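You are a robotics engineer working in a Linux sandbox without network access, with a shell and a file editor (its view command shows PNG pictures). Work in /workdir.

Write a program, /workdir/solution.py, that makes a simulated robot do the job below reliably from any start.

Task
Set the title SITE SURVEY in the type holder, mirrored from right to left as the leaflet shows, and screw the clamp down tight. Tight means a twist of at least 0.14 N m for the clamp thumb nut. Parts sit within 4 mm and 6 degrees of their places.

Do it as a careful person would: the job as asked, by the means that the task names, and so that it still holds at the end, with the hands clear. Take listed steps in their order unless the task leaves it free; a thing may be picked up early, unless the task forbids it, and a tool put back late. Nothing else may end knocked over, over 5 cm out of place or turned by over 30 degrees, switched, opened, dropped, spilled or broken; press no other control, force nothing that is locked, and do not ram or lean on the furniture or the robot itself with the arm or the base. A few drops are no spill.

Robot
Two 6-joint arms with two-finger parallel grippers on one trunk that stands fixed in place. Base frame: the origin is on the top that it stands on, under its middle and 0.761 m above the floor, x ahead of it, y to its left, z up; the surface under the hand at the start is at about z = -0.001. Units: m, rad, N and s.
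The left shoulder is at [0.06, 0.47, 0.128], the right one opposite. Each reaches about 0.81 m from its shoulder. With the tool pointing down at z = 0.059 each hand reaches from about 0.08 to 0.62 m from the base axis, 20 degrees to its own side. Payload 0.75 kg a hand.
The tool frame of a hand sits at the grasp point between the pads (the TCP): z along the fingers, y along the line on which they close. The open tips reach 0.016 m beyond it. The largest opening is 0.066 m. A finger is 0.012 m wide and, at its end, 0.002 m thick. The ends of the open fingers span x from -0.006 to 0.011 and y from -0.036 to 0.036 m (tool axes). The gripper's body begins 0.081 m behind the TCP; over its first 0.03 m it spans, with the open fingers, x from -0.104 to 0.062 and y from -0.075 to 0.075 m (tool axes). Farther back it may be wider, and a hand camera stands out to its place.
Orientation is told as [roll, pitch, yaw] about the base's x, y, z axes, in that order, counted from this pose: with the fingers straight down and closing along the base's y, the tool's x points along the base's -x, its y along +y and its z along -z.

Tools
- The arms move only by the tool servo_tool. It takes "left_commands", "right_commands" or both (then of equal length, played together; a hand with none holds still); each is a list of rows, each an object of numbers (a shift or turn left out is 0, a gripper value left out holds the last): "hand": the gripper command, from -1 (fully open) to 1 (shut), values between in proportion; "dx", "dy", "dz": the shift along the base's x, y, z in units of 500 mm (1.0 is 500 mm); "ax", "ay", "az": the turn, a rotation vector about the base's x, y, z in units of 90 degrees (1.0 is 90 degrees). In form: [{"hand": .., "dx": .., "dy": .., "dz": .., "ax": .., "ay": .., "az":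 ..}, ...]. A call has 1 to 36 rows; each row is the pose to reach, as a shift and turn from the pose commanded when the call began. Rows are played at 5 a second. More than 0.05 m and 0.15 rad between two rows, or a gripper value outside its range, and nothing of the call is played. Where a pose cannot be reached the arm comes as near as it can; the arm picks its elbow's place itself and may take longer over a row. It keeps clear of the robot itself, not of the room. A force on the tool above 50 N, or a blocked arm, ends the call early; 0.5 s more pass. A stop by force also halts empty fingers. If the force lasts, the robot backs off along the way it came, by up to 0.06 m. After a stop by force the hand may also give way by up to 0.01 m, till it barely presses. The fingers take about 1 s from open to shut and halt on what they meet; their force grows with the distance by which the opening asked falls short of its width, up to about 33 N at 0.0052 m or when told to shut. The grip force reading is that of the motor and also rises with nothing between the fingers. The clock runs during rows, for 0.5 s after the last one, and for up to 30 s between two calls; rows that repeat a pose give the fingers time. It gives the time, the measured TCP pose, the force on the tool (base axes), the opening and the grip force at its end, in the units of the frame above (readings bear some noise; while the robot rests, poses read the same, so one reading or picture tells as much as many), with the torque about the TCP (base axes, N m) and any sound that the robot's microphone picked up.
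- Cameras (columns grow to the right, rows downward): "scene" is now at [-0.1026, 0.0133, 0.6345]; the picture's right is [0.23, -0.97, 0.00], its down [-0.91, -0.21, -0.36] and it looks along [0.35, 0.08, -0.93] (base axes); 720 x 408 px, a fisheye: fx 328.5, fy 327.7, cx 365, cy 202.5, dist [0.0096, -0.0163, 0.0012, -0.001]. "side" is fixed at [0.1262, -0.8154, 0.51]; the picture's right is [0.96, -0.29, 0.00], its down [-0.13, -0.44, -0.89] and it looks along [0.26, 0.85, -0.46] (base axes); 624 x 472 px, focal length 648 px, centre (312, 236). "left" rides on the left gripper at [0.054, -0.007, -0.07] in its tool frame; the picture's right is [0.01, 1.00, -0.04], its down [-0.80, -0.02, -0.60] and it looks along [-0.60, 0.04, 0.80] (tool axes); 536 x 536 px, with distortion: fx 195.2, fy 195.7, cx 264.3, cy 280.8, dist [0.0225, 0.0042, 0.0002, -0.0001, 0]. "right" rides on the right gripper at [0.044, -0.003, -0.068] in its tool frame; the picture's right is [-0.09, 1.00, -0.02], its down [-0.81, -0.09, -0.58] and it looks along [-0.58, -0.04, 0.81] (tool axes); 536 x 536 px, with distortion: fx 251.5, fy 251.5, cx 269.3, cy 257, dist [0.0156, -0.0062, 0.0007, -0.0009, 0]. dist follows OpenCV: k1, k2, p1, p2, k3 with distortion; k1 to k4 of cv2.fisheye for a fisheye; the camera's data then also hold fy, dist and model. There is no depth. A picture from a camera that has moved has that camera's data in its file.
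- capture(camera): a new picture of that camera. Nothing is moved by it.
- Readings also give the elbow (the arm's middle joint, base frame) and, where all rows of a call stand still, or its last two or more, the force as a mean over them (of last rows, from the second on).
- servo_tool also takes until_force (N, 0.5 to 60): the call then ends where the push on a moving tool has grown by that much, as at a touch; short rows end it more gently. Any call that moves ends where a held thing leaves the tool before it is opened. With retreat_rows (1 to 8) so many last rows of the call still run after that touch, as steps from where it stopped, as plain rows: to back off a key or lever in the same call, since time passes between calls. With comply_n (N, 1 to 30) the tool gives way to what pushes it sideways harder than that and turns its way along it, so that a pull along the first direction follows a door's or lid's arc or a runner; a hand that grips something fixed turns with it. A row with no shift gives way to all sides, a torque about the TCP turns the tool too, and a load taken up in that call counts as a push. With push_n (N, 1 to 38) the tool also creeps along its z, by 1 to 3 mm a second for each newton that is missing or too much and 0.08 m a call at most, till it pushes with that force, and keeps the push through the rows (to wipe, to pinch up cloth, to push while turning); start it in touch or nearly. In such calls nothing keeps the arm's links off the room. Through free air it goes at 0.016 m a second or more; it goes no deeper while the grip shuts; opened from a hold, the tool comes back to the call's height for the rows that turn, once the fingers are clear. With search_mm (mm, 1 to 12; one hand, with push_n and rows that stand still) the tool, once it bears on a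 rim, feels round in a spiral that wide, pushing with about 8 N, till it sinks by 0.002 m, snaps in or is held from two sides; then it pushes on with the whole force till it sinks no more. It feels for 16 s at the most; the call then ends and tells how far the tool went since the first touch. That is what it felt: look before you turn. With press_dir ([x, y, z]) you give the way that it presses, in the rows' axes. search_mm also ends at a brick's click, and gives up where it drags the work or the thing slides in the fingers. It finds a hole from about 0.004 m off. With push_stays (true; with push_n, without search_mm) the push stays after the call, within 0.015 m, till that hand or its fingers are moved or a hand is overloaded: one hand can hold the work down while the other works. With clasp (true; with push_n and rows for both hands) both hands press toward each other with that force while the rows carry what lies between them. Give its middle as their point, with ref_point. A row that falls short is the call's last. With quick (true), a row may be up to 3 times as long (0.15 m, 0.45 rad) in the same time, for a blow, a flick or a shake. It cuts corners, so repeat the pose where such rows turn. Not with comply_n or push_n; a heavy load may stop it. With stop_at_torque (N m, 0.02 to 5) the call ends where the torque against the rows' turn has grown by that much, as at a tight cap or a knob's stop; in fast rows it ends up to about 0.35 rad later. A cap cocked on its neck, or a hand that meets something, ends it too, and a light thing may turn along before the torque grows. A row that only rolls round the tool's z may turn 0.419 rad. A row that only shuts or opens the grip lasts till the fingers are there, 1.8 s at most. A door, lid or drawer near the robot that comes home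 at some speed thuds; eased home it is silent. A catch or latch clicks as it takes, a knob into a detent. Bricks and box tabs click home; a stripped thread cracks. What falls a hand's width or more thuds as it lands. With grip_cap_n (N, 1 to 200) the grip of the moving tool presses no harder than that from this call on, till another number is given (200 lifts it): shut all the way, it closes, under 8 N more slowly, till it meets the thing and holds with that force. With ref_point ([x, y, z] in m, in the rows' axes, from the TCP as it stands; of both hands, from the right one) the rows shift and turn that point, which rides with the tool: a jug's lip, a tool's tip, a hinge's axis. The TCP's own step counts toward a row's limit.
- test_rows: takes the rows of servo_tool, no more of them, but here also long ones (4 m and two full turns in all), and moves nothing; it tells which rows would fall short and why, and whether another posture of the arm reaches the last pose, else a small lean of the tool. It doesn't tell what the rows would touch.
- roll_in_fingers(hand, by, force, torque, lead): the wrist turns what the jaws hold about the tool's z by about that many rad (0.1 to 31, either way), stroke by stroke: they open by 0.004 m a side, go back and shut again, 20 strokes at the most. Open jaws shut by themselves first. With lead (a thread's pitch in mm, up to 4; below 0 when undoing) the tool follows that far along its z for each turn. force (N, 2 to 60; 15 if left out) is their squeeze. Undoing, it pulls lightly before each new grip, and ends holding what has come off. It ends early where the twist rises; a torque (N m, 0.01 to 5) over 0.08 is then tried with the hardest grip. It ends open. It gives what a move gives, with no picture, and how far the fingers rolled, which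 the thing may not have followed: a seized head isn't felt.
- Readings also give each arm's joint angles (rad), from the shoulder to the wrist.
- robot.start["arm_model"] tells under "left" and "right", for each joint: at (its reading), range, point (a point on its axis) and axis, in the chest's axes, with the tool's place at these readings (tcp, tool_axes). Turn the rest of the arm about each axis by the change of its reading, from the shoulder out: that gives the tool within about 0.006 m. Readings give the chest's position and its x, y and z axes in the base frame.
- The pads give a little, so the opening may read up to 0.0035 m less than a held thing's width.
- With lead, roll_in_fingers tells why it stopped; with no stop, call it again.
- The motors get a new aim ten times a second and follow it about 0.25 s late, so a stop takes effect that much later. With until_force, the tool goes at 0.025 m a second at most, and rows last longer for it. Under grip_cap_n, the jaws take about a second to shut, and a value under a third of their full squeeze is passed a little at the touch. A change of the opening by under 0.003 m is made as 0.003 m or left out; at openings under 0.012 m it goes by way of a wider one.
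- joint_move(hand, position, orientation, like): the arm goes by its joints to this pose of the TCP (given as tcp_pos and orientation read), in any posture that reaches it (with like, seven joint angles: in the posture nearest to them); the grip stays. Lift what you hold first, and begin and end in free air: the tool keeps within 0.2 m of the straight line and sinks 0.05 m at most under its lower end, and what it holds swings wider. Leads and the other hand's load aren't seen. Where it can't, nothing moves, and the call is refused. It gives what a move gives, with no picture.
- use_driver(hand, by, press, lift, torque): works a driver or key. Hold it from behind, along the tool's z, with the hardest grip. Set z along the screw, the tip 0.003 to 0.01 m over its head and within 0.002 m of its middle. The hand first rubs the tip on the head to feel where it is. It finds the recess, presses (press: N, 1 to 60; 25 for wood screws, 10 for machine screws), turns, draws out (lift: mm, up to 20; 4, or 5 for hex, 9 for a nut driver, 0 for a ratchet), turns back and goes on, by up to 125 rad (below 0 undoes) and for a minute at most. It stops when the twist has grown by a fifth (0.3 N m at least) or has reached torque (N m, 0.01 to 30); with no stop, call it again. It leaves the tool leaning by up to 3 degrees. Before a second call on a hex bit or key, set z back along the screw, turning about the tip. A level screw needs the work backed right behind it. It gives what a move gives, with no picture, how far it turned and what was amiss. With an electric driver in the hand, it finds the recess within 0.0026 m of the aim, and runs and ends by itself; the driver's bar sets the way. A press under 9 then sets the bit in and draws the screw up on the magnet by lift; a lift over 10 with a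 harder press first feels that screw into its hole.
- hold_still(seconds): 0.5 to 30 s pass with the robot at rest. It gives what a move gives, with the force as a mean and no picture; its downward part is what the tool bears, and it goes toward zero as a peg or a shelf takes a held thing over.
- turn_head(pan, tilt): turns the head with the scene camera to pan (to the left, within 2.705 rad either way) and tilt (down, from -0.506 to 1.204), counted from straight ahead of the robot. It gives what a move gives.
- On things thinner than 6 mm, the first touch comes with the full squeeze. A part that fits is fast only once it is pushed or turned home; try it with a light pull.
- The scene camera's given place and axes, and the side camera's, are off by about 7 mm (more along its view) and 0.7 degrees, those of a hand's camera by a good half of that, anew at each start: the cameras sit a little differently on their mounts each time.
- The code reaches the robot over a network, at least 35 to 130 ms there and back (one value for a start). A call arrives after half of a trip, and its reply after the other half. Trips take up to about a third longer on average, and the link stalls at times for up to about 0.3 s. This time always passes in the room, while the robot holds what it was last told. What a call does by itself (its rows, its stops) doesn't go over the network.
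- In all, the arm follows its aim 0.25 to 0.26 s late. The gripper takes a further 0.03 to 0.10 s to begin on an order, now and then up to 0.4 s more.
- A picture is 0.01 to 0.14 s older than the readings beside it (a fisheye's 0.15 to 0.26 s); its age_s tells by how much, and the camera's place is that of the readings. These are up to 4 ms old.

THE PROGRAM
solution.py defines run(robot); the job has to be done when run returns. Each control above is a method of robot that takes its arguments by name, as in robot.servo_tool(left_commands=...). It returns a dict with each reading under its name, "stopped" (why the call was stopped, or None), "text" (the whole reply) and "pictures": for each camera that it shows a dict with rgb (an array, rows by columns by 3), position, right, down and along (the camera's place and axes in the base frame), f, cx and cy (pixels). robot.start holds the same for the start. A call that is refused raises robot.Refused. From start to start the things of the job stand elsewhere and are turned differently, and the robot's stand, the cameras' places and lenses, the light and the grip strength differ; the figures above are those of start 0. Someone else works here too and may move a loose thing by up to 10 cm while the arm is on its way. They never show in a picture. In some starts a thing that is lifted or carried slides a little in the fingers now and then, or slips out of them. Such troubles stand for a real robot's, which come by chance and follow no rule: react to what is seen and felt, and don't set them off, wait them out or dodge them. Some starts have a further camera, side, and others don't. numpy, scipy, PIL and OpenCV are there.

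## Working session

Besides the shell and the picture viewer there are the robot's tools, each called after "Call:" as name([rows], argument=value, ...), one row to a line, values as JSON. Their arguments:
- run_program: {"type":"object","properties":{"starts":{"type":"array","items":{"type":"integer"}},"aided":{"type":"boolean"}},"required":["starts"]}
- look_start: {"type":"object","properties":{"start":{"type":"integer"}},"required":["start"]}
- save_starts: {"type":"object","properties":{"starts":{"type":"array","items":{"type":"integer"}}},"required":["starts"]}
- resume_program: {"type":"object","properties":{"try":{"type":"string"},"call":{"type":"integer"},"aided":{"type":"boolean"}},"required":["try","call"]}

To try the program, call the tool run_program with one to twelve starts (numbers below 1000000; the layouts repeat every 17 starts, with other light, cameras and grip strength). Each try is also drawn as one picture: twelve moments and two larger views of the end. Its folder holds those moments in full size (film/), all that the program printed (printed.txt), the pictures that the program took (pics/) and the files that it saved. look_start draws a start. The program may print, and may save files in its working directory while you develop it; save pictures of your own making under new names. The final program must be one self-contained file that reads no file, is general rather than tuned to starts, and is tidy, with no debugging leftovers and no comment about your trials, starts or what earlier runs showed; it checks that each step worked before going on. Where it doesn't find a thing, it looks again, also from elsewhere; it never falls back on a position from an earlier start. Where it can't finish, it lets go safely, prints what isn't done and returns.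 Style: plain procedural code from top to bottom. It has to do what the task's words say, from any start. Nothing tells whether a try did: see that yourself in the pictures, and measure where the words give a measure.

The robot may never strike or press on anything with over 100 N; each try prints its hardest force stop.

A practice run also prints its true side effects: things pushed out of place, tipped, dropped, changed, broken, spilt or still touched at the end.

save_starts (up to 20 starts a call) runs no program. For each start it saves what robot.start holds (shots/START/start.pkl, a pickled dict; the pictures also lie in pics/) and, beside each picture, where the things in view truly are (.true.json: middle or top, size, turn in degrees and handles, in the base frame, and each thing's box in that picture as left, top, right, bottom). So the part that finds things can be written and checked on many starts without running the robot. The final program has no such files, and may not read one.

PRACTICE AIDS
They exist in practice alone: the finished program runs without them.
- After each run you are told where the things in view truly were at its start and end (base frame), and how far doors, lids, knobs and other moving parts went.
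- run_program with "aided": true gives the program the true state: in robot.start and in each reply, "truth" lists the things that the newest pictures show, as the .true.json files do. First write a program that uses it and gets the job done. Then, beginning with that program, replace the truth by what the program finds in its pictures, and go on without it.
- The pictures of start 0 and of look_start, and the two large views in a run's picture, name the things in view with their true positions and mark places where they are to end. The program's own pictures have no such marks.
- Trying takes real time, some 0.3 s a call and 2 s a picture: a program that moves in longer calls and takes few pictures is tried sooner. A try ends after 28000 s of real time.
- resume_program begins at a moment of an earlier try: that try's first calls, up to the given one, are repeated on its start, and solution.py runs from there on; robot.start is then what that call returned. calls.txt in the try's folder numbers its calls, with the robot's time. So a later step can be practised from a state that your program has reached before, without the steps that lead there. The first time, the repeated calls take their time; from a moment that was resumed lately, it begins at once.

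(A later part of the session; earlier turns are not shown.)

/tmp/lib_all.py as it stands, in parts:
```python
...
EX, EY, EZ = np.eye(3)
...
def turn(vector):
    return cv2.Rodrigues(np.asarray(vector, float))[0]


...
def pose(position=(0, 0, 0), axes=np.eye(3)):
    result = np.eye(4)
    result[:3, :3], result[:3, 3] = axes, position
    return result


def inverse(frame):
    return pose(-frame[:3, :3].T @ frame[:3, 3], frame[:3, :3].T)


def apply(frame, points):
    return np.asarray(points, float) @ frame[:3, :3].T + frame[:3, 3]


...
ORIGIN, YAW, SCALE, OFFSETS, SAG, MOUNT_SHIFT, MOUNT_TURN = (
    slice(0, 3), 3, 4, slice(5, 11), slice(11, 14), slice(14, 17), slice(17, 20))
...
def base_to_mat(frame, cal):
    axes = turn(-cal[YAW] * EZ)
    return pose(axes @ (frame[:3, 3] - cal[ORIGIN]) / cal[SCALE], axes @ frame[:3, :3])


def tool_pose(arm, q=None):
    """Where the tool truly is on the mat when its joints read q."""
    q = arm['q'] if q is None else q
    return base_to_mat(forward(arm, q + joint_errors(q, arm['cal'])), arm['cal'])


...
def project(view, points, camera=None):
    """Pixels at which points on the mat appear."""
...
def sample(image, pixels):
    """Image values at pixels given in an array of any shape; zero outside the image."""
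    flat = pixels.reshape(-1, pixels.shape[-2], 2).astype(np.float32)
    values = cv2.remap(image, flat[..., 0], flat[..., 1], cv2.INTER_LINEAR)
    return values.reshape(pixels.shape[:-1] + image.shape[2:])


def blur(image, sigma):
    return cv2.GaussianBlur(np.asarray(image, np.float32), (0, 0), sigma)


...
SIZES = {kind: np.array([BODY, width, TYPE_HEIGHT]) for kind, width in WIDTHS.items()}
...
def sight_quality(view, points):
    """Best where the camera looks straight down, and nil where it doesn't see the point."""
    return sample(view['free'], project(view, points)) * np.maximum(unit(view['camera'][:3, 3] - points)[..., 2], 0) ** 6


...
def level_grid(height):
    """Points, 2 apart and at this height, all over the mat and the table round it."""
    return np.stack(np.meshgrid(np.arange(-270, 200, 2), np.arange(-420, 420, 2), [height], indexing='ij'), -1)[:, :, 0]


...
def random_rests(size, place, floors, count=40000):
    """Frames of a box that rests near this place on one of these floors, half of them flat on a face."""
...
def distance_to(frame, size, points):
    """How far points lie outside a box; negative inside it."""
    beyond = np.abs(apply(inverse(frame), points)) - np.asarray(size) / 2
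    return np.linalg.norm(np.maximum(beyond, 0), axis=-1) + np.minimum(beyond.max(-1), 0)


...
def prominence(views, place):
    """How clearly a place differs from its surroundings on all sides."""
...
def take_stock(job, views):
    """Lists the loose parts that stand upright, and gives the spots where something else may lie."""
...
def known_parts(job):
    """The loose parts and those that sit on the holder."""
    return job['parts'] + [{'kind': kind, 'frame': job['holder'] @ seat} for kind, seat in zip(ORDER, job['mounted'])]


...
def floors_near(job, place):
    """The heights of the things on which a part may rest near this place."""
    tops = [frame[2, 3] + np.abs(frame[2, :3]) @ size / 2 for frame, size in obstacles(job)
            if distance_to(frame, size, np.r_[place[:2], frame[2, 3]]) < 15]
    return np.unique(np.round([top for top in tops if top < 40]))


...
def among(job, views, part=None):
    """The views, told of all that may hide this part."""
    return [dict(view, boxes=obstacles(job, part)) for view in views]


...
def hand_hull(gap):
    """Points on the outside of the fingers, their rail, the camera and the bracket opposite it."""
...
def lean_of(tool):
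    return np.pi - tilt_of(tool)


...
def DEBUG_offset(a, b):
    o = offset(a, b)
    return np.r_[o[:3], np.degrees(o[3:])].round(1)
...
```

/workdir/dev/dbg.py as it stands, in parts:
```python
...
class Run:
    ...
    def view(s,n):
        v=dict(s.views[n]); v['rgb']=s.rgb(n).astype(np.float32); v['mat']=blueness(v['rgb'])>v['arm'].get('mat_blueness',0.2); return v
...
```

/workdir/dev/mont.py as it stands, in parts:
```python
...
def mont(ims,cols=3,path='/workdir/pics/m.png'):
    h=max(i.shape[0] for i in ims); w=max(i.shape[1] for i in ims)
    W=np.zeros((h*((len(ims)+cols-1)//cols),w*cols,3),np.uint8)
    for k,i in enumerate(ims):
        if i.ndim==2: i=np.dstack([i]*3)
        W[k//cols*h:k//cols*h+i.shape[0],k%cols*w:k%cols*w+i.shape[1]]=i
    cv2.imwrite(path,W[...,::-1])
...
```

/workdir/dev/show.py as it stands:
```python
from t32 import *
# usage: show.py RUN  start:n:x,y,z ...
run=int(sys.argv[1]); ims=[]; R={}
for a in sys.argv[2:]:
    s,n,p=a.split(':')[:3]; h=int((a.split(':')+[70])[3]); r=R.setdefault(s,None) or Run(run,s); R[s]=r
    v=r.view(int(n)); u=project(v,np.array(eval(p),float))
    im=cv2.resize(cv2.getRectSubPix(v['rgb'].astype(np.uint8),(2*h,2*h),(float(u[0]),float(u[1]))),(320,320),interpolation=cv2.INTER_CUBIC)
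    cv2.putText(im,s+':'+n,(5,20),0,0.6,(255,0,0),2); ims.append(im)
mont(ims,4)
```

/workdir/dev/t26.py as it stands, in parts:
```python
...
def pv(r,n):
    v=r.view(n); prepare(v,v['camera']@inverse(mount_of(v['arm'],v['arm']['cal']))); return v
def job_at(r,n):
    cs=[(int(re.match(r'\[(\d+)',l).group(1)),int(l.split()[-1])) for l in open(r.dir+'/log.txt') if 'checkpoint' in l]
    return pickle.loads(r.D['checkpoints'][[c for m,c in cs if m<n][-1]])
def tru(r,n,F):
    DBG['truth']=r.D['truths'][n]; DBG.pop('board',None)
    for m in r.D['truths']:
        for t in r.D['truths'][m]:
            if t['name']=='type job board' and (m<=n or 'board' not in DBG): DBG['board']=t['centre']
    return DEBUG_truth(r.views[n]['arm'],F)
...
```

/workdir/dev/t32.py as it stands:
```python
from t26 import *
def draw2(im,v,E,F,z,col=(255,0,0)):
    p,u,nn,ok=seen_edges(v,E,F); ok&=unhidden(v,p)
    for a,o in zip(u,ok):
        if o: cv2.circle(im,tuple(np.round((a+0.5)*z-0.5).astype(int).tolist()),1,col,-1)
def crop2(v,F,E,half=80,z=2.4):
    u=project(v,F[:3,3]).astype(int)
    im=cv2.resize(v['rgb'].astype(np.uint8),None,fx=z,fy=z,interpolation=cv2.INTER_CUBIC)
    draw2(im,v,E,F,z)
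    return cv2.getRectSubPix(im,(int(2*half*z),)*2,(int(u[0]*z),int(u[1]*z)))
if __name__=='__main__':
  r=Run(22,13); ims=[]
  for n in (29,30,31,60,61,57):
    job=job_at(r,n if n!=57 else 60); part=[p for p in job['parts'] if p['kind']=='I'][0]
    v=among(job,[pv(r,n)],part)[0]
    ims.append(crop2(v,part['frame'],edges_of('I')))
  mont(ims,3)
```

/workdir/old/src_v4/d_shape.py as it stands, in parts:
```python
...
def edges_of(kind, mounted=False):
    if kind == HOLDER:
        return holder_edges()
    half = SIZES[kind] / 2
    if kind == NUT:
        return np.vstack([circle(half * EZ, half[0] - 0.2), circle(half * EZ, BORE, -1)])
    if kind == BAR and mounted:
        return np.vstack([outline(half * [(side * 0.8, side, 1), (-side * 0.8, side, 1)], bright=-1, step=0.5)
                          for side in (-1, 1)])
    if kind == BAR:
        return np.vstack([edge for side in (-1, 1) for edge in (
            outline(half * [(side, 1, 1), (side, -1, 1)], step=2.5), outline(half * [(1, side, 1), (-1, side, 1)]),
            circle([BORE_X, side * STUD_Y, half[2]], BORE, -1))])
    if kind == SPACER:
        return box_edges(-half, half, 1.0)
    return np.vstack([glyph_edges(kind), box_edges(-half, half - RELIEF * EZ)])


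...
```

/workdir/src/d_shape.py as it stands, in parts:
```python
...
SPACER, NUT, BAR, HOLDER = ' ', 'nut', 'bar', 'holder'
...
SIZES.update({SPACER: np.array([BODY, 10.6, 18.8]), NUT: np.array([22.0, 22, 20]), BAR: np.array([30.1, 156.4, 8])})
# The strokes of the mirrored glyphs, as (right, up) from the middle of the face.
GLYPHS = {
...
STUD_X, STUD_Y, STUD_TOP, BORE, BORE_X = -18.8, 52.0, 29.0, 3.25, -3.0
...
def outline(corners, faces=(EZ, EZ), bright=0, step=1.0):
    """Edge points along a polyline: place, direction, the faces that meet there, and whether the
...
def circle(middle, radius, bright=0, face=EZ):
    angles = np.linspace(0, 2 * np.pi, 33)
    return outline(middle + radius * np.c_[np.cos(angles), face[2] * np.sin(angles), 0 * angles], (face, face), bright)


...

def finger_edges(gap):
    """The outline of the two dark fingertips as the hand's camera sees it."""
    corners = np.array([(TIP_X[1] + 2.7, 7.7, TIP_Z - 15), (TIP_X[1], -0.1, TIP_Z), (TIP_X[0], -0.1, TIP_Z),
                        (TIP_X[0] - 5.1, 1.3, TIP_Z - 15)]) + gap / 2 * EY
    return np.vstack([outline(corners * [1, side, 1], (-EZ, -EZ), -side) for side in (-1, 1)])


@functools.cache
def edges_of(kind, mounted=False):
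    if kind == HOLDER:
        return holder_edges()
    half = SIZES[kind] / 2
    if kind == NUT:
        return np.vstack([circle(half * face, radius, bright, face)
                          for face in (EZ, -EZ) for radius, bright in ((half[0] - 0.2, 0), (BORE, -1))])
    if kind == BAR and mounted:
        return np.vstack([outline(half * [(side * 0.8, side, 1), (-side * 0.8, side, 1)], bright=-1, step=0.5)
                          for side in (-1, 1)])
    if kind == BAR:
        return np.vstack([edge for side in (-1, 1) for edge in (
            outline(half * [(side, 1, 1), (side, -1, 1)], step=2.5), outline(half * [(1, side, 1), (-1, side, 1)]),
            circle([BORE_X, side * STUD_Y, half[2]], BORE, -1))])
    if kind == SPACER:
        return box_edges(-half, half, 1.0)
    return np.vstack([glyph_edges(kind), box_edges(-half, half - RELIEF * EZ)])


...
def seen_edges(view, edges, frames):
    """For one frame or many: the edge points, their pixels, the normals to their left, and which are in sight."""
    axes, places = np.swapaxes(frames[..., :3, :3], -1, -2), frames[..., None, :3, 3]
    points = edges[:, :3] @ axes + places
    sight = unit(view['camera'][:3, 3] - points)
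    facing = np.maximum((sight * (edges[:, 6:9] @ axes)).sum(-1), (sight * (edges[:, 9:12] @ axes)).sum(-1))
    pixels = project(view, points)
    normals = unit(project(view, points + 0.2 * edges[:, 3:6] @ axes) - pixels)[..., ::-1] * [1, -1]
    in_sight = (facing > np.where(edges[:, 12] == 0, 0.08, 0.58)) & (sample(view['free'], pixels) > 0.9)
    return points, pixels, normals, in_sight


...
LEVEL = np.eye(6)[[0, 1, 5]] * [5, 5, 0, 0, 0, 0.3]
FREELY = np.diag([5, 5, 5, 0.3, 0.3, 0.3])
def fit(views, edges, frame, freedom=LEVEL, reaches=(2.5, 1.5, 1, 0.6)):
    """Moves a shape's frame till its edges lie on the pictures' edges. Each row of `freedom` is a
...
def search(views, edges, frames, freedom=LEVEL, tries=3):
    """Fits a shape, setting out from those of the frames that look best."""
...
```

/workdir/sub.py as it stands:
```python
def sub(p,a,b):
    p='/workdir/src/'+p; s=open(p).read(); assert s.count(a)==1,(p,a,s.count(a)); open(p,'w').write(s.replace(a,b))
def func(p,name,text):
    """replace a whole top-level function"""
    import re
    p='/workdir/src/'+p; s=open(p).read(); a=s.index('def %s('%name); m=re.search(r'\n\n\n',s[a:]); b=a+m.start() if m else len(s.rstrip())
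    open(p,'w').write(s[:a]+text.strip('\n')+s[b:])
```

```bash
cd /workdir/dev && cat > t54.py <<'E'
from t32 import *
r=Run(27,7)
job=job_at(r,293); L=[p for p in job['parts'] if p['kind']=='L'][0]
print(DEBUG_offset(np.eye(4),L['frame']))
for n in (281,282,284,293,294,295,296):
    v=r.views[n]; T=v['tool']; s=v['arm']['cal'][SCALE]
    H=hand_hull(30); h=apply(T,H/s); d=distance_to(L['frame'],SIZES['L'],h); i=d.argmin()
    print(n,v['arm']['name'],round(s,3),'lean',np.degrees(lean_of(T)).round(1),'min',d[i].round(1),H[i],h[i],'L top in tool',s*apply(inverse(T),L['frame'][:3,3]+11.6*EZ), 'lowest far',h[H[:,2]<-60,2].min().round(1))
for e in r.D['log']:
    if 1211<e['t']<1236 and e['name']=='right':
        a=r.views[294]['arm']; T=tool_pose(a,e['q']); h=apply(T,hand_hull(30)/a['cal'][SCALE]); print(round(e['t'],1),distance_to(L['frame'],SIZES['L'],h).min().round(1),e['f'],end='; ')
E
python3 t54.py; ls ../runs/027_start7/film | head -20; grep -l "x_shape\|shape" ../runs/*/log.txt | head
```

```text
[ -44.8 -275.2   11.6    0.     0.     0.5]
281 right 0.946 lean 45.3 min 57.7 [ 63.  12. -84.] [ -68.6  -214.61   38.11] L top in tool [ 112.95   35.87 -114.33] lowest far 36.6
282 right 0.946 lean 45.1 min 59.3 [ 63.  12. -84.] [ -65.32 -212.05   37.43] L top in tool [ 111.83   40.94 -113.97] lowest far 36.0
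284 right 0.946 lean 44.6 min 154.0 [15.7 26.5 -6.3] [-150.35 -148.58   39.51] L top in tool [ 76.95 145.71  74.76] lowest far 23.6
293 right 0.946 lean 44.8 min 45.2 [-104.  -28. -103.] [ -52.34 -260.44   67.58] L top in tool [-144.3   -23.59  -83.94] lowest far 66.7
294 right 0.946 lean 45.5 min 8.4 [-114.  -28. -125.] [ -46.06 -280.32   31.55] L top in tool [-116.47  -25.79 -116.25] lowest far 22.6
295 right 0.946 lean 45.6 min 0.3 [-114.  -14. -125.] [ -35.38 -278.4    23.52] L top in tool [-110.88  -22.1  -121.25] lowest far 14.3
296 right 0.946 lean 44.3 min 159.1 [ -1.4 -15.5  15.7] [-137.   -136.36   56.91] L top in tool [ -40.94 -146.43  100.25] lowest far 82.9
1219.3 45.7 [-5.2, -6.2, 1.8]; 1221.1 8.8 [-1.9, -1.3, 12.7]; 1222.1 8.9 [-2.3, -4.1, 10.4]; 1222.9 4.6 [2.0, 1.0, 2.1]; 1223.7 0.5 [-1.9, -0.5, 2.5]; 1224.5 -0.2 [0.7, 1.7, -4.1]; 1225.3 -0.0 [0.2, -0.7, -3.5]; 1226.1 0.0 [3.2, 3.4, -3.5]; 1226.9 1.0 [5.1, 4.1, -3.6]; 1227.7 0.9 [-0.7, 0.4, 0.4]; 1229.0 1.0 [-0.7, -0.3, 0.7]; 1235.0 159.1 [-0.1, -7.0, 0.5]; 00_0s.png
01_77s.png
02_177s.png
03_353s.png
04_673s.png
05_941s.png
06_1177s.png
07_1613s.png
08_2210s.png
09_2725s.png
10_3185s.png
11_3567s.png
```

View /workdir/start0/pics/000_side.png

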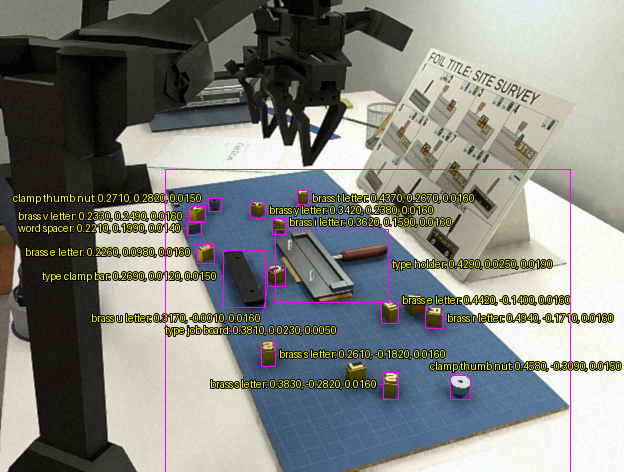

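```bash
cd /workdir/dev && W=120 ../lg 27 5 'inspect' | tail -19 | grep -a '\[-[3-6]. -[89]'; python3 show.py 27 7:643:-47,42,11 7:644:-47,42,11 7:645:-47,42,11 7:646:-47,42,11 7:647:-47,42,11 5:537:-54,-93,11 5:538:-54,-93,11 5:539:-54,-93,11 5:540:-54,-93,11 5:541:-54,-93,11 5:505:-54,-93,11 7:616:-47,42,11
```

```text
[598 2426] inspect [-54 -92 12.] 0.0 None
```

View /workdir/pics/m.png

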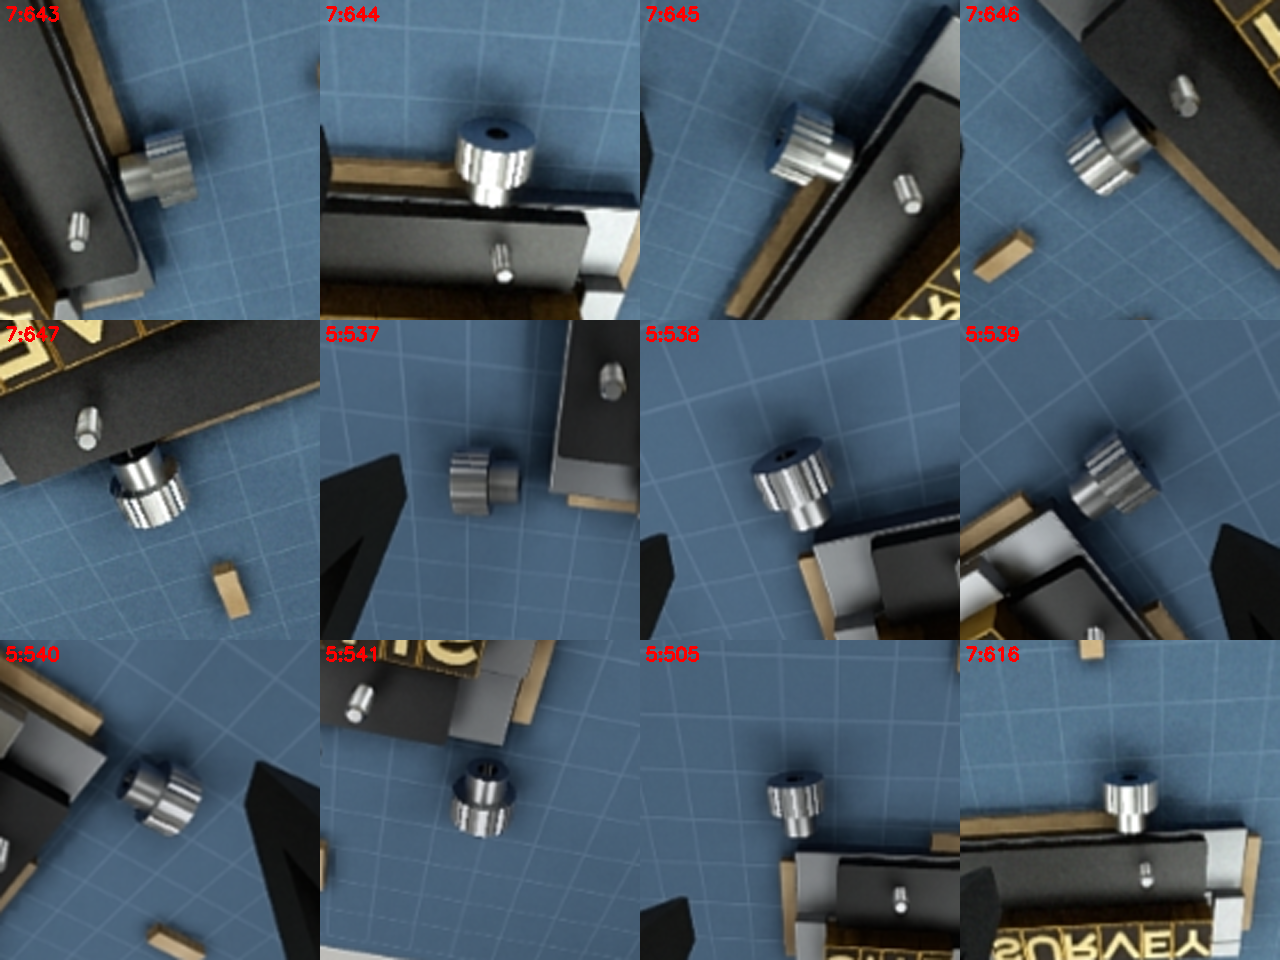

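```bash
cd /workdir && python3 - <<'E'
from sub import *
sub('d_shape.py','''        return np.vstack([circle(half * face, radius, bright, face)
                          for face in (EZ, -EZ) for radius, bright in ((half[0] - 0.2, 0), (BORE, -1))])''',
'''        return np.vstack([circle(half * EZ, half[0] - 0.2), circle(half * EZ, BORE, -1)])''')
sub('d_shape.py','''def finger_edges(gap):''','''@functools.cache
def tumbled_nut_edges():
    """The rims and the flanks of a nut's head and collar. A flank has opposite faces: it shows only as an outline."""
    head, _, top = SIZES[NUT] / 2
    edges = [circle(top * face, BORE, -1, face) for face in (EZ, -EZ)]
    for angle in np.radians(np.arange(0, 360, 10)):
        out, aside, _ = turn(angle * EZ).T
        for radius, height, faces in ((head, top, (out, out + EZ)), (head, COLLAR_TOP, (out, out - EZ)),
                                      (COLLAR_RADIUS, -top, (-EZ, out - 0.7 * EZ))):
            edges.append(outline(radius * out + height * EZ + np.outer([-0.5, 0.5], aside), faces))
        for radius, heights in ((head, (COLLAR_TOP + 1, top - 1)), (COLLAR_RADIUS, (-top, COLLAR_TOP - 4))):
            edges.append(outline(radius * out + np.outer(heights, EZ), (out, -out), step=1.5))
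    return np.vstack(edges)


def finger_edges(gap):''')
sub('d_shape.py','''    in_sight = (facing > np.where(edges[:, 12] == 0, 0.08, 0.58)) & (sample(view['free'], pixels) > 0.9)
''','''    flank = (edges[:, 6:9] == -edges[:, 9:12]).all(1)
    in_sight = np.where(flank, facing < 0.08, facing > np.where(edges[:, 12] == 0, 0.08, 0.58))
    in_sight &= sample(view['free'], pixels) > 0.9
''')
sub('d_shape.py','''# The strokes of the mirrored''','''COLLAR_RADIUS, COLLAR_TOP = 6.0, -2.0
# The strokes of the mirrored''')
E
cd dev; cat > t55.py <<'E'
from t32 import *
ims=[]
for s,n,place in ((7,647,(-44,44,12)),(7,642,(-40,62,12)),(5,598,(-54,-92,12)),(5,546,(-24,94,12)),(7,652,(-112,34,12))):
    r=Run(27,s); job=job_at(r,n); place=np.array(place,float)
    W=among(job,[pv(r,m) for m in range(n-4,n+1)])
    E=tumbled_nut_edges(); t=time.time()
    F=random_rests(SIZES[NUT],place,floors_near(job,place)); F[::4]=F[::4]@pose(axes=turn(np.pi*EX))
    f,sh=search(W,E,F,FREELY,12)
    print(s,n,len(E),round(sh,2),f[:3,3],f[:3,2],tru(r,n,f),round(time.time()-t,1),[round(fit([v],E,f,LEVEL/10,(0.6,))[1],2) for v in W])
    if n in (647,598): ims+=[crop2(v,f,E,50,2.8) for v in W]
mont(ims,5)
E
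python3 t55.py
```

```text
7 647 460 0.61 [-44.95  46.36  10.35] [-1.   -0.   -0.06] TRUE clamp thumb nut [0.4 0.  0.2] yaw 0 tilt 90 2.8 [np.float64(0.64), np.float64(0.53), np.float64(0.65), np.float64(0.59), np.float64(0.64)]
7 642 460 0.41 [-39.71  63.87  13.33] [-0.42  0.28  0.87] TRUE clamp thumb nut [ -4.9 -17.5  -2.8] yaw 0 tilt 90 2.8 [np.float64(0.44), np.float64(0.32), np.float64(0.51), np.float64(0.38), np.float64(0.31)]
5 598 460 0.63 [-51.07 -93.92  10.53] [-0.99 -0.09 -0.06] TRUE clamp thumb nut [ 0.  -0.  -0.4] yaw 184 tilt 90 2.7 [np.float64(0.59), np.float64(0.61), np.float64(0.54), np.float64(0.69), np.float64(0.72)]
5 546 460 0.47 [-20.89  87.01  11.57] [-0.03  0.94 -0.35] TRUE y [ 32.2 -15.6   9.7] yaw 0 tilt 0 2.8 [np.float64(0.49), np.float64(0.26), np.float64(0.6), np.float64(0.66), np.float64(0.44)]
7 652 460 0.33 [-110.29   38.49    5.03] [0.23 0.97 0.02] TRUE clamp thumb nut [65.7  7.9  5.5] yaw 0 tilt 90 2.7 [np.float64(0.4), np.float64(0.38), np.float64(0.29), np.float64(0.31), np.float64(0.27)]
```

View /workdir/pics/m.png

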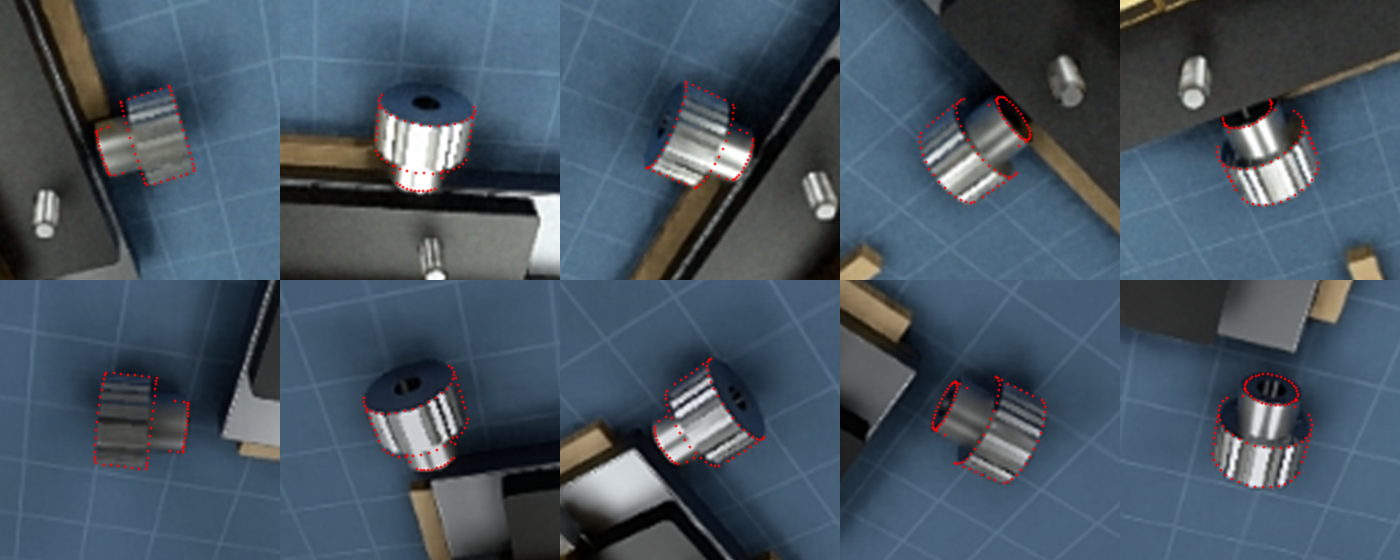

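```bash
cd /workdir/dev; cat > t56.py <<'E'
from t32 import *
C=[]
for s,n,place in ((7,647,(-44,44,12)),(5,598,(-54,-92,12))):
    r=Run(27,s); job=job_at(r,n); place=np.array(place,float)
    W=among(job,[pv(r,m) for m in range(n-4,n+1)])
    F=random_rests(SIZES[NUT],place,floors_near(job,place)); F[::4]=F[::4]@pose(axes=turn(np.pi*EX))
    C.append((W,search(W,tumbled_nut_edges(),F,FREELY,12)[0]))
def model(head=11,cr=6,ct=-2,bot=-10,fl=11,parts=range(6)):
    top=10; edges=[circle(top * face, BORE, -1, face) for face in (EZ, -EZ)] if 5 in parts else []
    for angle in np.radians(np.arange(0, 360, 10)):
        out, aside, _ = turn(angle * EZ).T
        for k,(radius, height, faces) in enumerate(((head, top, (out, out + EZ)), (head, ct, (out, out - EZ)), (cr, bot, (-EZ, out - 0.7 * EZ)))):
            if k in parts: edges.append(outline(radius * out + height * EZ + np.outer([-0.5, 0.5], aside), faces))
        for k,(radius, heights) in enumerate(((fl, (ct + 1, top - 1)), (cr, (bot, ct - 4)))):
            if k+3 in parts: edges.append(outline(radius * out + np.outer(heights, EZ), (out, -out), step=1.5))
    return np.vstack(edges)
def sc(**k): return np.mean([fit(W,model(**k),f,FREELY)[1] for W,f in C])
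p=dict(head=11,cr=6,ct=-2,bot=-10,fl=11)
for it in range(2):
  for key in p:
    vs=p[key]+np.arange(-1,1.01,0.2); ss=[sc(**dict(p,**{key:v})) for v in vs]; p[key]=round(float(vs[np.argmax(ss)]),2)
  print(p,max(ss))
for k in range(5):
    print(k,[round(float(fit(W,model(parts=[k],**p),fit(W,model(**p),f,FREELY)[0],FREELY/100,(0.6,))[1]),2) for W,f in C])
E
python3 t56.py
```

```text
{'head': 10.4, 'cr': 7.0, 'ct': -1.0, 'bot': -10.2, 'fl': 10.8} 0.7530570067296601
{'head': 10.6, 'cr': 6.8, 'ct': -1.0, 'bot': -10.0, 'fl': 10.8} 0.7640847855487203
0 [0.78, 0.82]
1 [0.85, 0.82]
2 [0.88, 0.87]
3 [0.45, 0.48]
4 [0.0, 0.0]
```

```bash
cd /workdir && python3 - <<'E'
from sub import *
func('d_shape.py','tumbled_nut_edges','''
def tumbled_nut_edges():
    """The bore of a nut and the rims of its head and collar, as far as they show from the side."""
    radius, top = SIZES[NUT][0] / 2 - 0.3, SIZES[NUT][2] / 2
    edges = [circle(top * face, BORE, -1, face) for face in (EZ, -EZ)]
    for angle in np.radians(np.arange(0, 360, 7.5)):
        out, aside, _ = turn(angle * EZ).T
        for point, faces in ((radius * out + top * EZ, (out, out + EZ)), (radius * out + COLLAR_TOP * EZ, (out, out - EZ)),
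                             (COLLAR_RADIUS * out - top * EZ, (-EZ, out - 0.5 * EZ))):
            edges.append(outline([point - aside / 2, point + aside / 2], faces))
    return np.vstack(edges)
''')
sub('d_shape.py','''    flank = (edges[:, 6:9] == -edges[:, 9:12]).all(1)
    in_sight = np.where(flank, facing < 0.08, facing > np.where(edges[:, 12] == 0, 0.08, 0.58))
    in_sight &= sample(view['free'], pixels) > 0.9
''','''    in_sight = (facing > np.where(edges[:, 12] == 0, 0.08, 0.58)) & (sample(view['free'], pixels) > 0.9)
''')
sub('d_shape.py','6.0, -2.0','6.8, -1.0')
E
cd dev; sed -i 's/(7,652,(-112,34,12)))/(7,652,(-112,34,12)),(7,657,(-28,90,12)),(7,662,(-38,-52,12)),(5,541,(-28,-88,12)),(5,536,(-176,-20,6)))/; s/,\[round(fit.*for v in W\])/)/' t55.py; python3 t55.py
```

```text
7 647 208 0.82 [-45.23  46.16  10.11] [-1.  0. -0.] TRUE clamp thumb nut [0.6 0.2 0.5] yaw 0 tilt 90 2.7
7 642 208 0.4 [-41.69  56.7   16.22] [-0.88  0.12  0.45] TRUE clamp thumb nut [ -2.9 -10.3  -5.6] yaw 0 tilt 90 2.7
5 598 208 0.84 [-51.27 -93.99  10.15] [-1.   -0.09 -0.01] TRUE clamp thumb nut [0.2 0.1 0. ] yaw 184 tilt 90 2.8
5 546 208 0.45 [-20.1   84.95  10.5 ] [ 0.01 -0.83  0.56] TRUE y [ 31.4 -13.6  10.8] yaw 0 tilt 0 2.8
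7 652 208 0.31 [-112.38   31.29   10.75] [ 0.15 -0.88  0.46] TRUE clamp thumb nut [67.8 15.1 -0.2] yaw 0 tilt 90 2.9
7 657 208 0.46 [-20.45  85.46   4.84] [0.98 0.12 0.13] TRUE y [ 31.5 -15.2  17.4] yaw 0 tilt 0 2.8
7 662 208 0.33 [-33.77 -54.61  22.53] [ 0.87 -0.02  0.49] TRUE i [44.5 -8.6 -0.3] yaw 180 tilt 0 2.7
5 541 208 0.44 [-18.25 -86.59  10.76] [-0.03 -0.96 -0.27] TRUE s [28.6 11.8 10.6] yaw 0 tilt 0 2.8
5 536 208 0.23 [-168.18  -22.46   12.02] [0.95 0.03 0.3 ] TRUE clamp thumb nut [117.1 -71.4  -1.9] yaw 184 tilt 90 2.7
```

```bash
cd /workdir/dev; cat > t57.py <<'E'
from t32 import *
import io
def overview(views):
    points = level_grid(12)
    weights = np.array([sight_quality(view, points) for view in views])[..., None] ** 2
    tones = [np.log(sample(view['rgb'], project(view, points)) + 30) for view in views]
    return blur((weights * tones).sum(0) / (weights.sum(0) + 1e-6), 1.5)
out=[]
for s in sys.argv[1:]:
    r=Run(27,s)
    ns=[int(re.match(r'\[(\d+)',l).group(1)) for l in open(r.dir+'/log.txt') if '] stock' in l]
    first=overview([pv(r,m) for m in range(1,21)])
    for n in ns[1:]:
        job=job_at(r,n); V=[pv(r,m) for m in range(n-19,n+1)]
        job['parts']=[]
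        import dbg; dbg.DBG_FILE=io.StringIO()
        strays=take_stock(job,V)
        ch=np.linalg.norm(overview(V)-first,axis=2)
        G=level_grid(12)
        c=np.array([ch[int((p[0]+270)/2),int((p[1]+420)/2)] for p in strays]); pr=np.array([prominence(V,p) for p in strays])
        # true lost parts
        T={}
        board=[t['centre'] for m in r.D['truths'] for t in r.D['truths'][m] if t['name']=='type job board'][0]
        cal=V[0]['arm']['cal'].copy(); cal=r.views[n]['arm']['cal'].copy(); cal[ORIGIN]=1000*np.array(board)
        for m in range(n-19,n+1):
            for t in r.D['truths'][m]:
                if 'centre' in t and ('brass' in t['name'] or 'nut' in t['name'] or 'spacer' in t['name']):
                    p=base_to_mat(pose(1000*np.array(t['centre'])),cal)[:3,3]
                    if min(np.linalg.norm(p-q['frame'][:3,3]) for q in known_parts(job))>8: T[tuple((p//5))]=(t['name'],p)
        for name,p in T.values():
            d=np.linalg.norm(np.array(strays)[:,:2]-p[:2],axis=1); i=d.argmin()
            far=np.array([min(np.linalg.norm(q[:2]-pp[:2]) for _,pp in T.values())>15 and min(np.linalg.norm(q[:2]-[-110,y]) for y in(-35,35))>12 and abs(q[1])<370 for q in strays])
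            print(s,n,name[:9],p.round(),'d %.0f prom %.2f chg %.2f | ranks'%(d[i],pr[i],c[i]),(pr[far]>pr[i]).sum(),(c[far]>c[i]).sum(),((pr+c)[far]>(pr+c)[i]).sum(),'max other chg %.2f'%c[far].max(),flush=True)
E
(python3 t57.py 5 6 16 > /tmp/a.txt &  python3 t57.py 7 8 17 > /tmp/b.txt; wait); cat /tmp/a.txt /tmp/b.txt | grep -v 'brass l' | sed 's/  */ /g'
```

```text
5 105 brass t l [-19. -1. 18.] d 2 prom 0.66 chg 0.84 | ranks 0 0 0 max other chg 0.32
5 220 brass s l [110. -53. 7.] d 2 prom 0.94 chg 0.96 | ranks 0 0 0 max other chg 0.22
5 277 brass r l [-29. -19. 21.] d 5 prom 0.74 chg 0.95 | ranks 0 1 0 max other chg 1.31
5 328 brass e l [-7. 64. 22.] d 3 prom 0.67 chg 1.03 | ranks 0 0 0 max other chg 0.46
5 364 brass e l [-8. 64. 22.] d 0 prom 0.66 chg 0.88 | ranks 0 1 1 max other chg 3.11
5 415 brass y l [ 2. 134. 9.] d 5 prom 0.87 chg 1.01 | ranks 0 0 0 max other chg 0.22
5 519 clamp thu [-51. -94. 10.] d 3 prom 0.28 chg 0.28 | ranks 5 4 5 max other chg 2.93
5 571 clamp thu [-51. -94. 10.] d 3 prom 0.27 chg 0.26 | ranks 4 2 3 max other chg 0.32
5 623 clamp thu [-51. -94. 10.] d 3 prom 0.27 chg 0.26 | ranks 5 4 5 max other chg 1.31
6 50 brass i l [-12. -34. 16.] d 0 prom 0.48 chg 0.65 | ranks 0 0 0 max other chg 0.11
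6 157 brass s l [-76. -7. 7.] d 3 prom 0.86 chg 0.92 | ranks 0 0 0 max other chg 0.51
6 211 brass s l [-63. 22. 7.] d 2 prom 0.54 chg 0.86 | ranks 0 0 0 max other chg 0.17
6 256 brass u l [-7. 60. 21.] d 2 prom 0.48 chg 0.66 | ranks 0 0 0 max other chg 0.49
6 292 brass u l [-8. 62. 21.] d 1 prom 0.40 chg 0.62 | ranks 2 1 0 max other chg 0.63
6 323 brass u l [-8. 62. 21.] d 3 prom 0.36 chg 0.61 | ranks 4 0 1 max other chg 0.59
16 43 brass s l [ -20. -158. 7.] d 3 prom 1.13 chg 1.14 | ranks 0 0 0 max other chg 0.33
16 85 brass i l [-63. 57. 4.] d 1 prom 1.01 chg 0.99 | ranks 0 0 0 max other chg 0.44
16 85 brass s l [ -17. -158. 7.] d 2 prom 1.14 chg 1.14 | ranks 0 0 0 max other chg 0.44
16 146 brass t l [ 9. -31. 23.] d 1 prom 0.59 chg 0.92 | ranks 0 0 0 max other chg 0.89
16 146 brass s l [ -17. -158. 7.] d 1 prom 1.14 chg 1.13 | ranks 0 0 0 max other chg 0.89
16 186 brass t l [-117. -100. 8.] d 4 prom 1.14 chg 1.10 | ranks 0 0 0 max other chg 0.37
16 186 brass s l [ -17. -158. 7.] d 2 prom 1.12 chg 1.11 | ranks 0 0 0 max other chg 0.37
16 236 brass e l [ 4. -30. 23.] d 1 prom 0.50 chg 0.91 | ranks 1 0 0 max other chg 0.44
16 236 brass s l [ -17. -158. 7.] d 1 prom 1.16 chg 1.13 | ranks 0 0 0 max other chg 0.44
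16 280 brass s l [ -17. -158. 7.] d 1 prom 1.12 chg 1.13 | ranks 0 0 0 max other chg 0.18
16 366 brass r l [-51. -44. 12.] d 3 prom 0.73 chg 1.05 | ranks 0 0 0 max other chg 0.84
16 416 brass v l [ 4. 40. 23.] d 5 prom 0.40 chg 0.65 | ranks 1 0 0 max other chg 0.43
16 445 brass v l [ 4. 40. 23.] d 5 prom 0.60 chg 0.66 | ranks 0 0 0 max other chg 0.28
16 474 brass v l [ 4. 40. 23.] d 5 prom 0.63 chg 0.73 | ranks 0 1 0 max other chg 0.80
7 43 brass s l [-63. -86. 8.] d 1 prom 0.87 chg 0.87 | ranks 0 0 0 max other chg 0.56
7 85 brass s l [-63. -86. 8.] d 1 prom 0.87 chg 0.87 | ranks 0 2 2 max other chg 7.80
7 85 brass i l [ 6. -50. 21.] d 26 prom 0.26 chg 0.01 | ranks 3 23 10 max other chg 7.80
7 141 brass s l [-63. -86. 8.] d 2 prom 0.88 chg 0.87 | ranks 0 2 2 max other chg 3.38
7 178 brass s l [-63. -86. 8.] d 1 prom 0.88 chg 0.90 | ranks 0 0 0 max other chg 0.51
7 178 brass e l [-30. -34. 21.] d 5 prom 0.72 chg 0.50 | ranks 0 1 0 max other chg 0.51
7 239 brass s l [-63. -86. 8.] d 2 prom 0.89 chg 0.85 | ranks 0 0 0 max other chg 0.25
7 239 word spac [67. 52. 6.] d 3 prom 0.28 chg 0.31 | ranks 2 0 0 max other chg 0.25
7 321 brass s l [-64. -35. 8.] d 1 prom 0.80 chg 0.86 | ranks 0 2 2 max other chg 9.20
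7 384 brass r l [ 19. -290. 8.] d 1 prom 0.96 chg 0.88 | ranks 0 2 2 max other chg 7.89
7 430 brass v l [ 5. 90. 29.] d 3 prom 0.44 chg 0.63 | ranks 0 0 0 max other chg 0.25
7 491 brass e l [-55. 31. 7.] d 1 prom 0.61 chg 0.98 | ranks 0 0 0 max other chg 0.45
7 571 brass y l [ 5. 205. 10.] d 3 prom 0.96 chg 0.95 | ranks 0 2 2 max other chg 6.28
7 630 clamp thu [-45. 46. 11.] d 2 prom 0.59 chg 1.02 | ranks 1 0 0 max other chg 0.61
7 699 clamp thu [-45. 46. 11.] d 4 prom 0.35 chg 0.74 | ranks 0 0 0 max other chg 0.25
7 751 clamp thu [-45. 46. 11.] d 4 prom 0.61 chg 1.10 | ranks 0 0 0 max other chg 0.48
7 803 clamp thu [-45. 46. 11.] d 6 prom 0.43 chg 0.73 | ranks 1 2 3 max other chg 9.31
8 94 brass i l [-51. -58. 4.] d 3 prom 0.66 chg 0.90 | ranks 0 0 0 max other chg 0.22
8 157 brass r l [ 41. -287. 12.] d 19 prom 0.88 chg 0.96 | ranks 0 0 0 max other chg 0.33
8 157 brass e l [ 18. -297. 6.] d 6 prom 0.88 chg 0.96 | ranks 0 0 0 max other chg 0.33
8 221 word spac [ 9. -19. 17.] d 43 prom 0.14 chg 0.10 | ranks 14 6 13 max other chg 0.32
8 221 brass e l [ 23. -298. 6.] d 105 prom 0.13 chg 0.05 | ranks 16 11 17 max other chg 0.32
8 298 brass s l [ 9. 32. 19.] d 2 prom 0.65 chg 0.66 | ranks 0 0 0 max other chg 0.19
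8 298 brass r l [ 42. -289. 12.] d 19 prom 0.92 chg 0.96 | ranks 0 0 0 max other chg 0.19
8 298 brass e l [ 20. -299. 6.] d 7 prom 0.92 chg 0.96 | ranks 0 0 0 max other chg 0.19
8 374 brass u l [10. 46. 20.] d 2 prom 0.47 chg 0.60 | ranks 0 0 0 max other chg 0.23
8 374 brass r l [ 47. -289. 12.] d 23 prom 0.87 chg 0.97 | ranks 0 0 0 max other chg 0.23
8 374 brass e l [ 23. -300. 6.] d 6 prom 0.87 chg 0.97 | ranks 0 0 0 max other chg 0.23
8 441 brass e l [ 23. -300. 6.] d 103 prom 0.06 chg 0.08 | ranks 16 10 15 max other chg 0.54
8 507 brass e l [ 23. -302. 6.] d 8 prom 0.93 chg 0.93 | ranks 0 0 0 max other chg 0.23
8 549 brass e l [13. 51. 21.] d 30 prom 0.24 chg 0.02 | ranks 11 23 17 max other chg 0.41
8 621 brass y l [-62. -7. 11.] d 4 prom 0.51 chg 0.87 | ranks 0 0 0 max other chg 0.41
17 73 brass i l [ -5. -49. 24.] d 3 prom 0.38 chg 1.03 | ranks 0 0 0 max other chg 0.40
17 104 brass i l [ -4. -48. 24.] d 3 prom 0.41 chg 0.98 | ranks 0 0 0 max other chg 0.63
17 135 brass i l [ -4. -48. 24.] d 2 prom 0.26 chg 0.87 | ranks 3 0 0 max other chg 0.41
```

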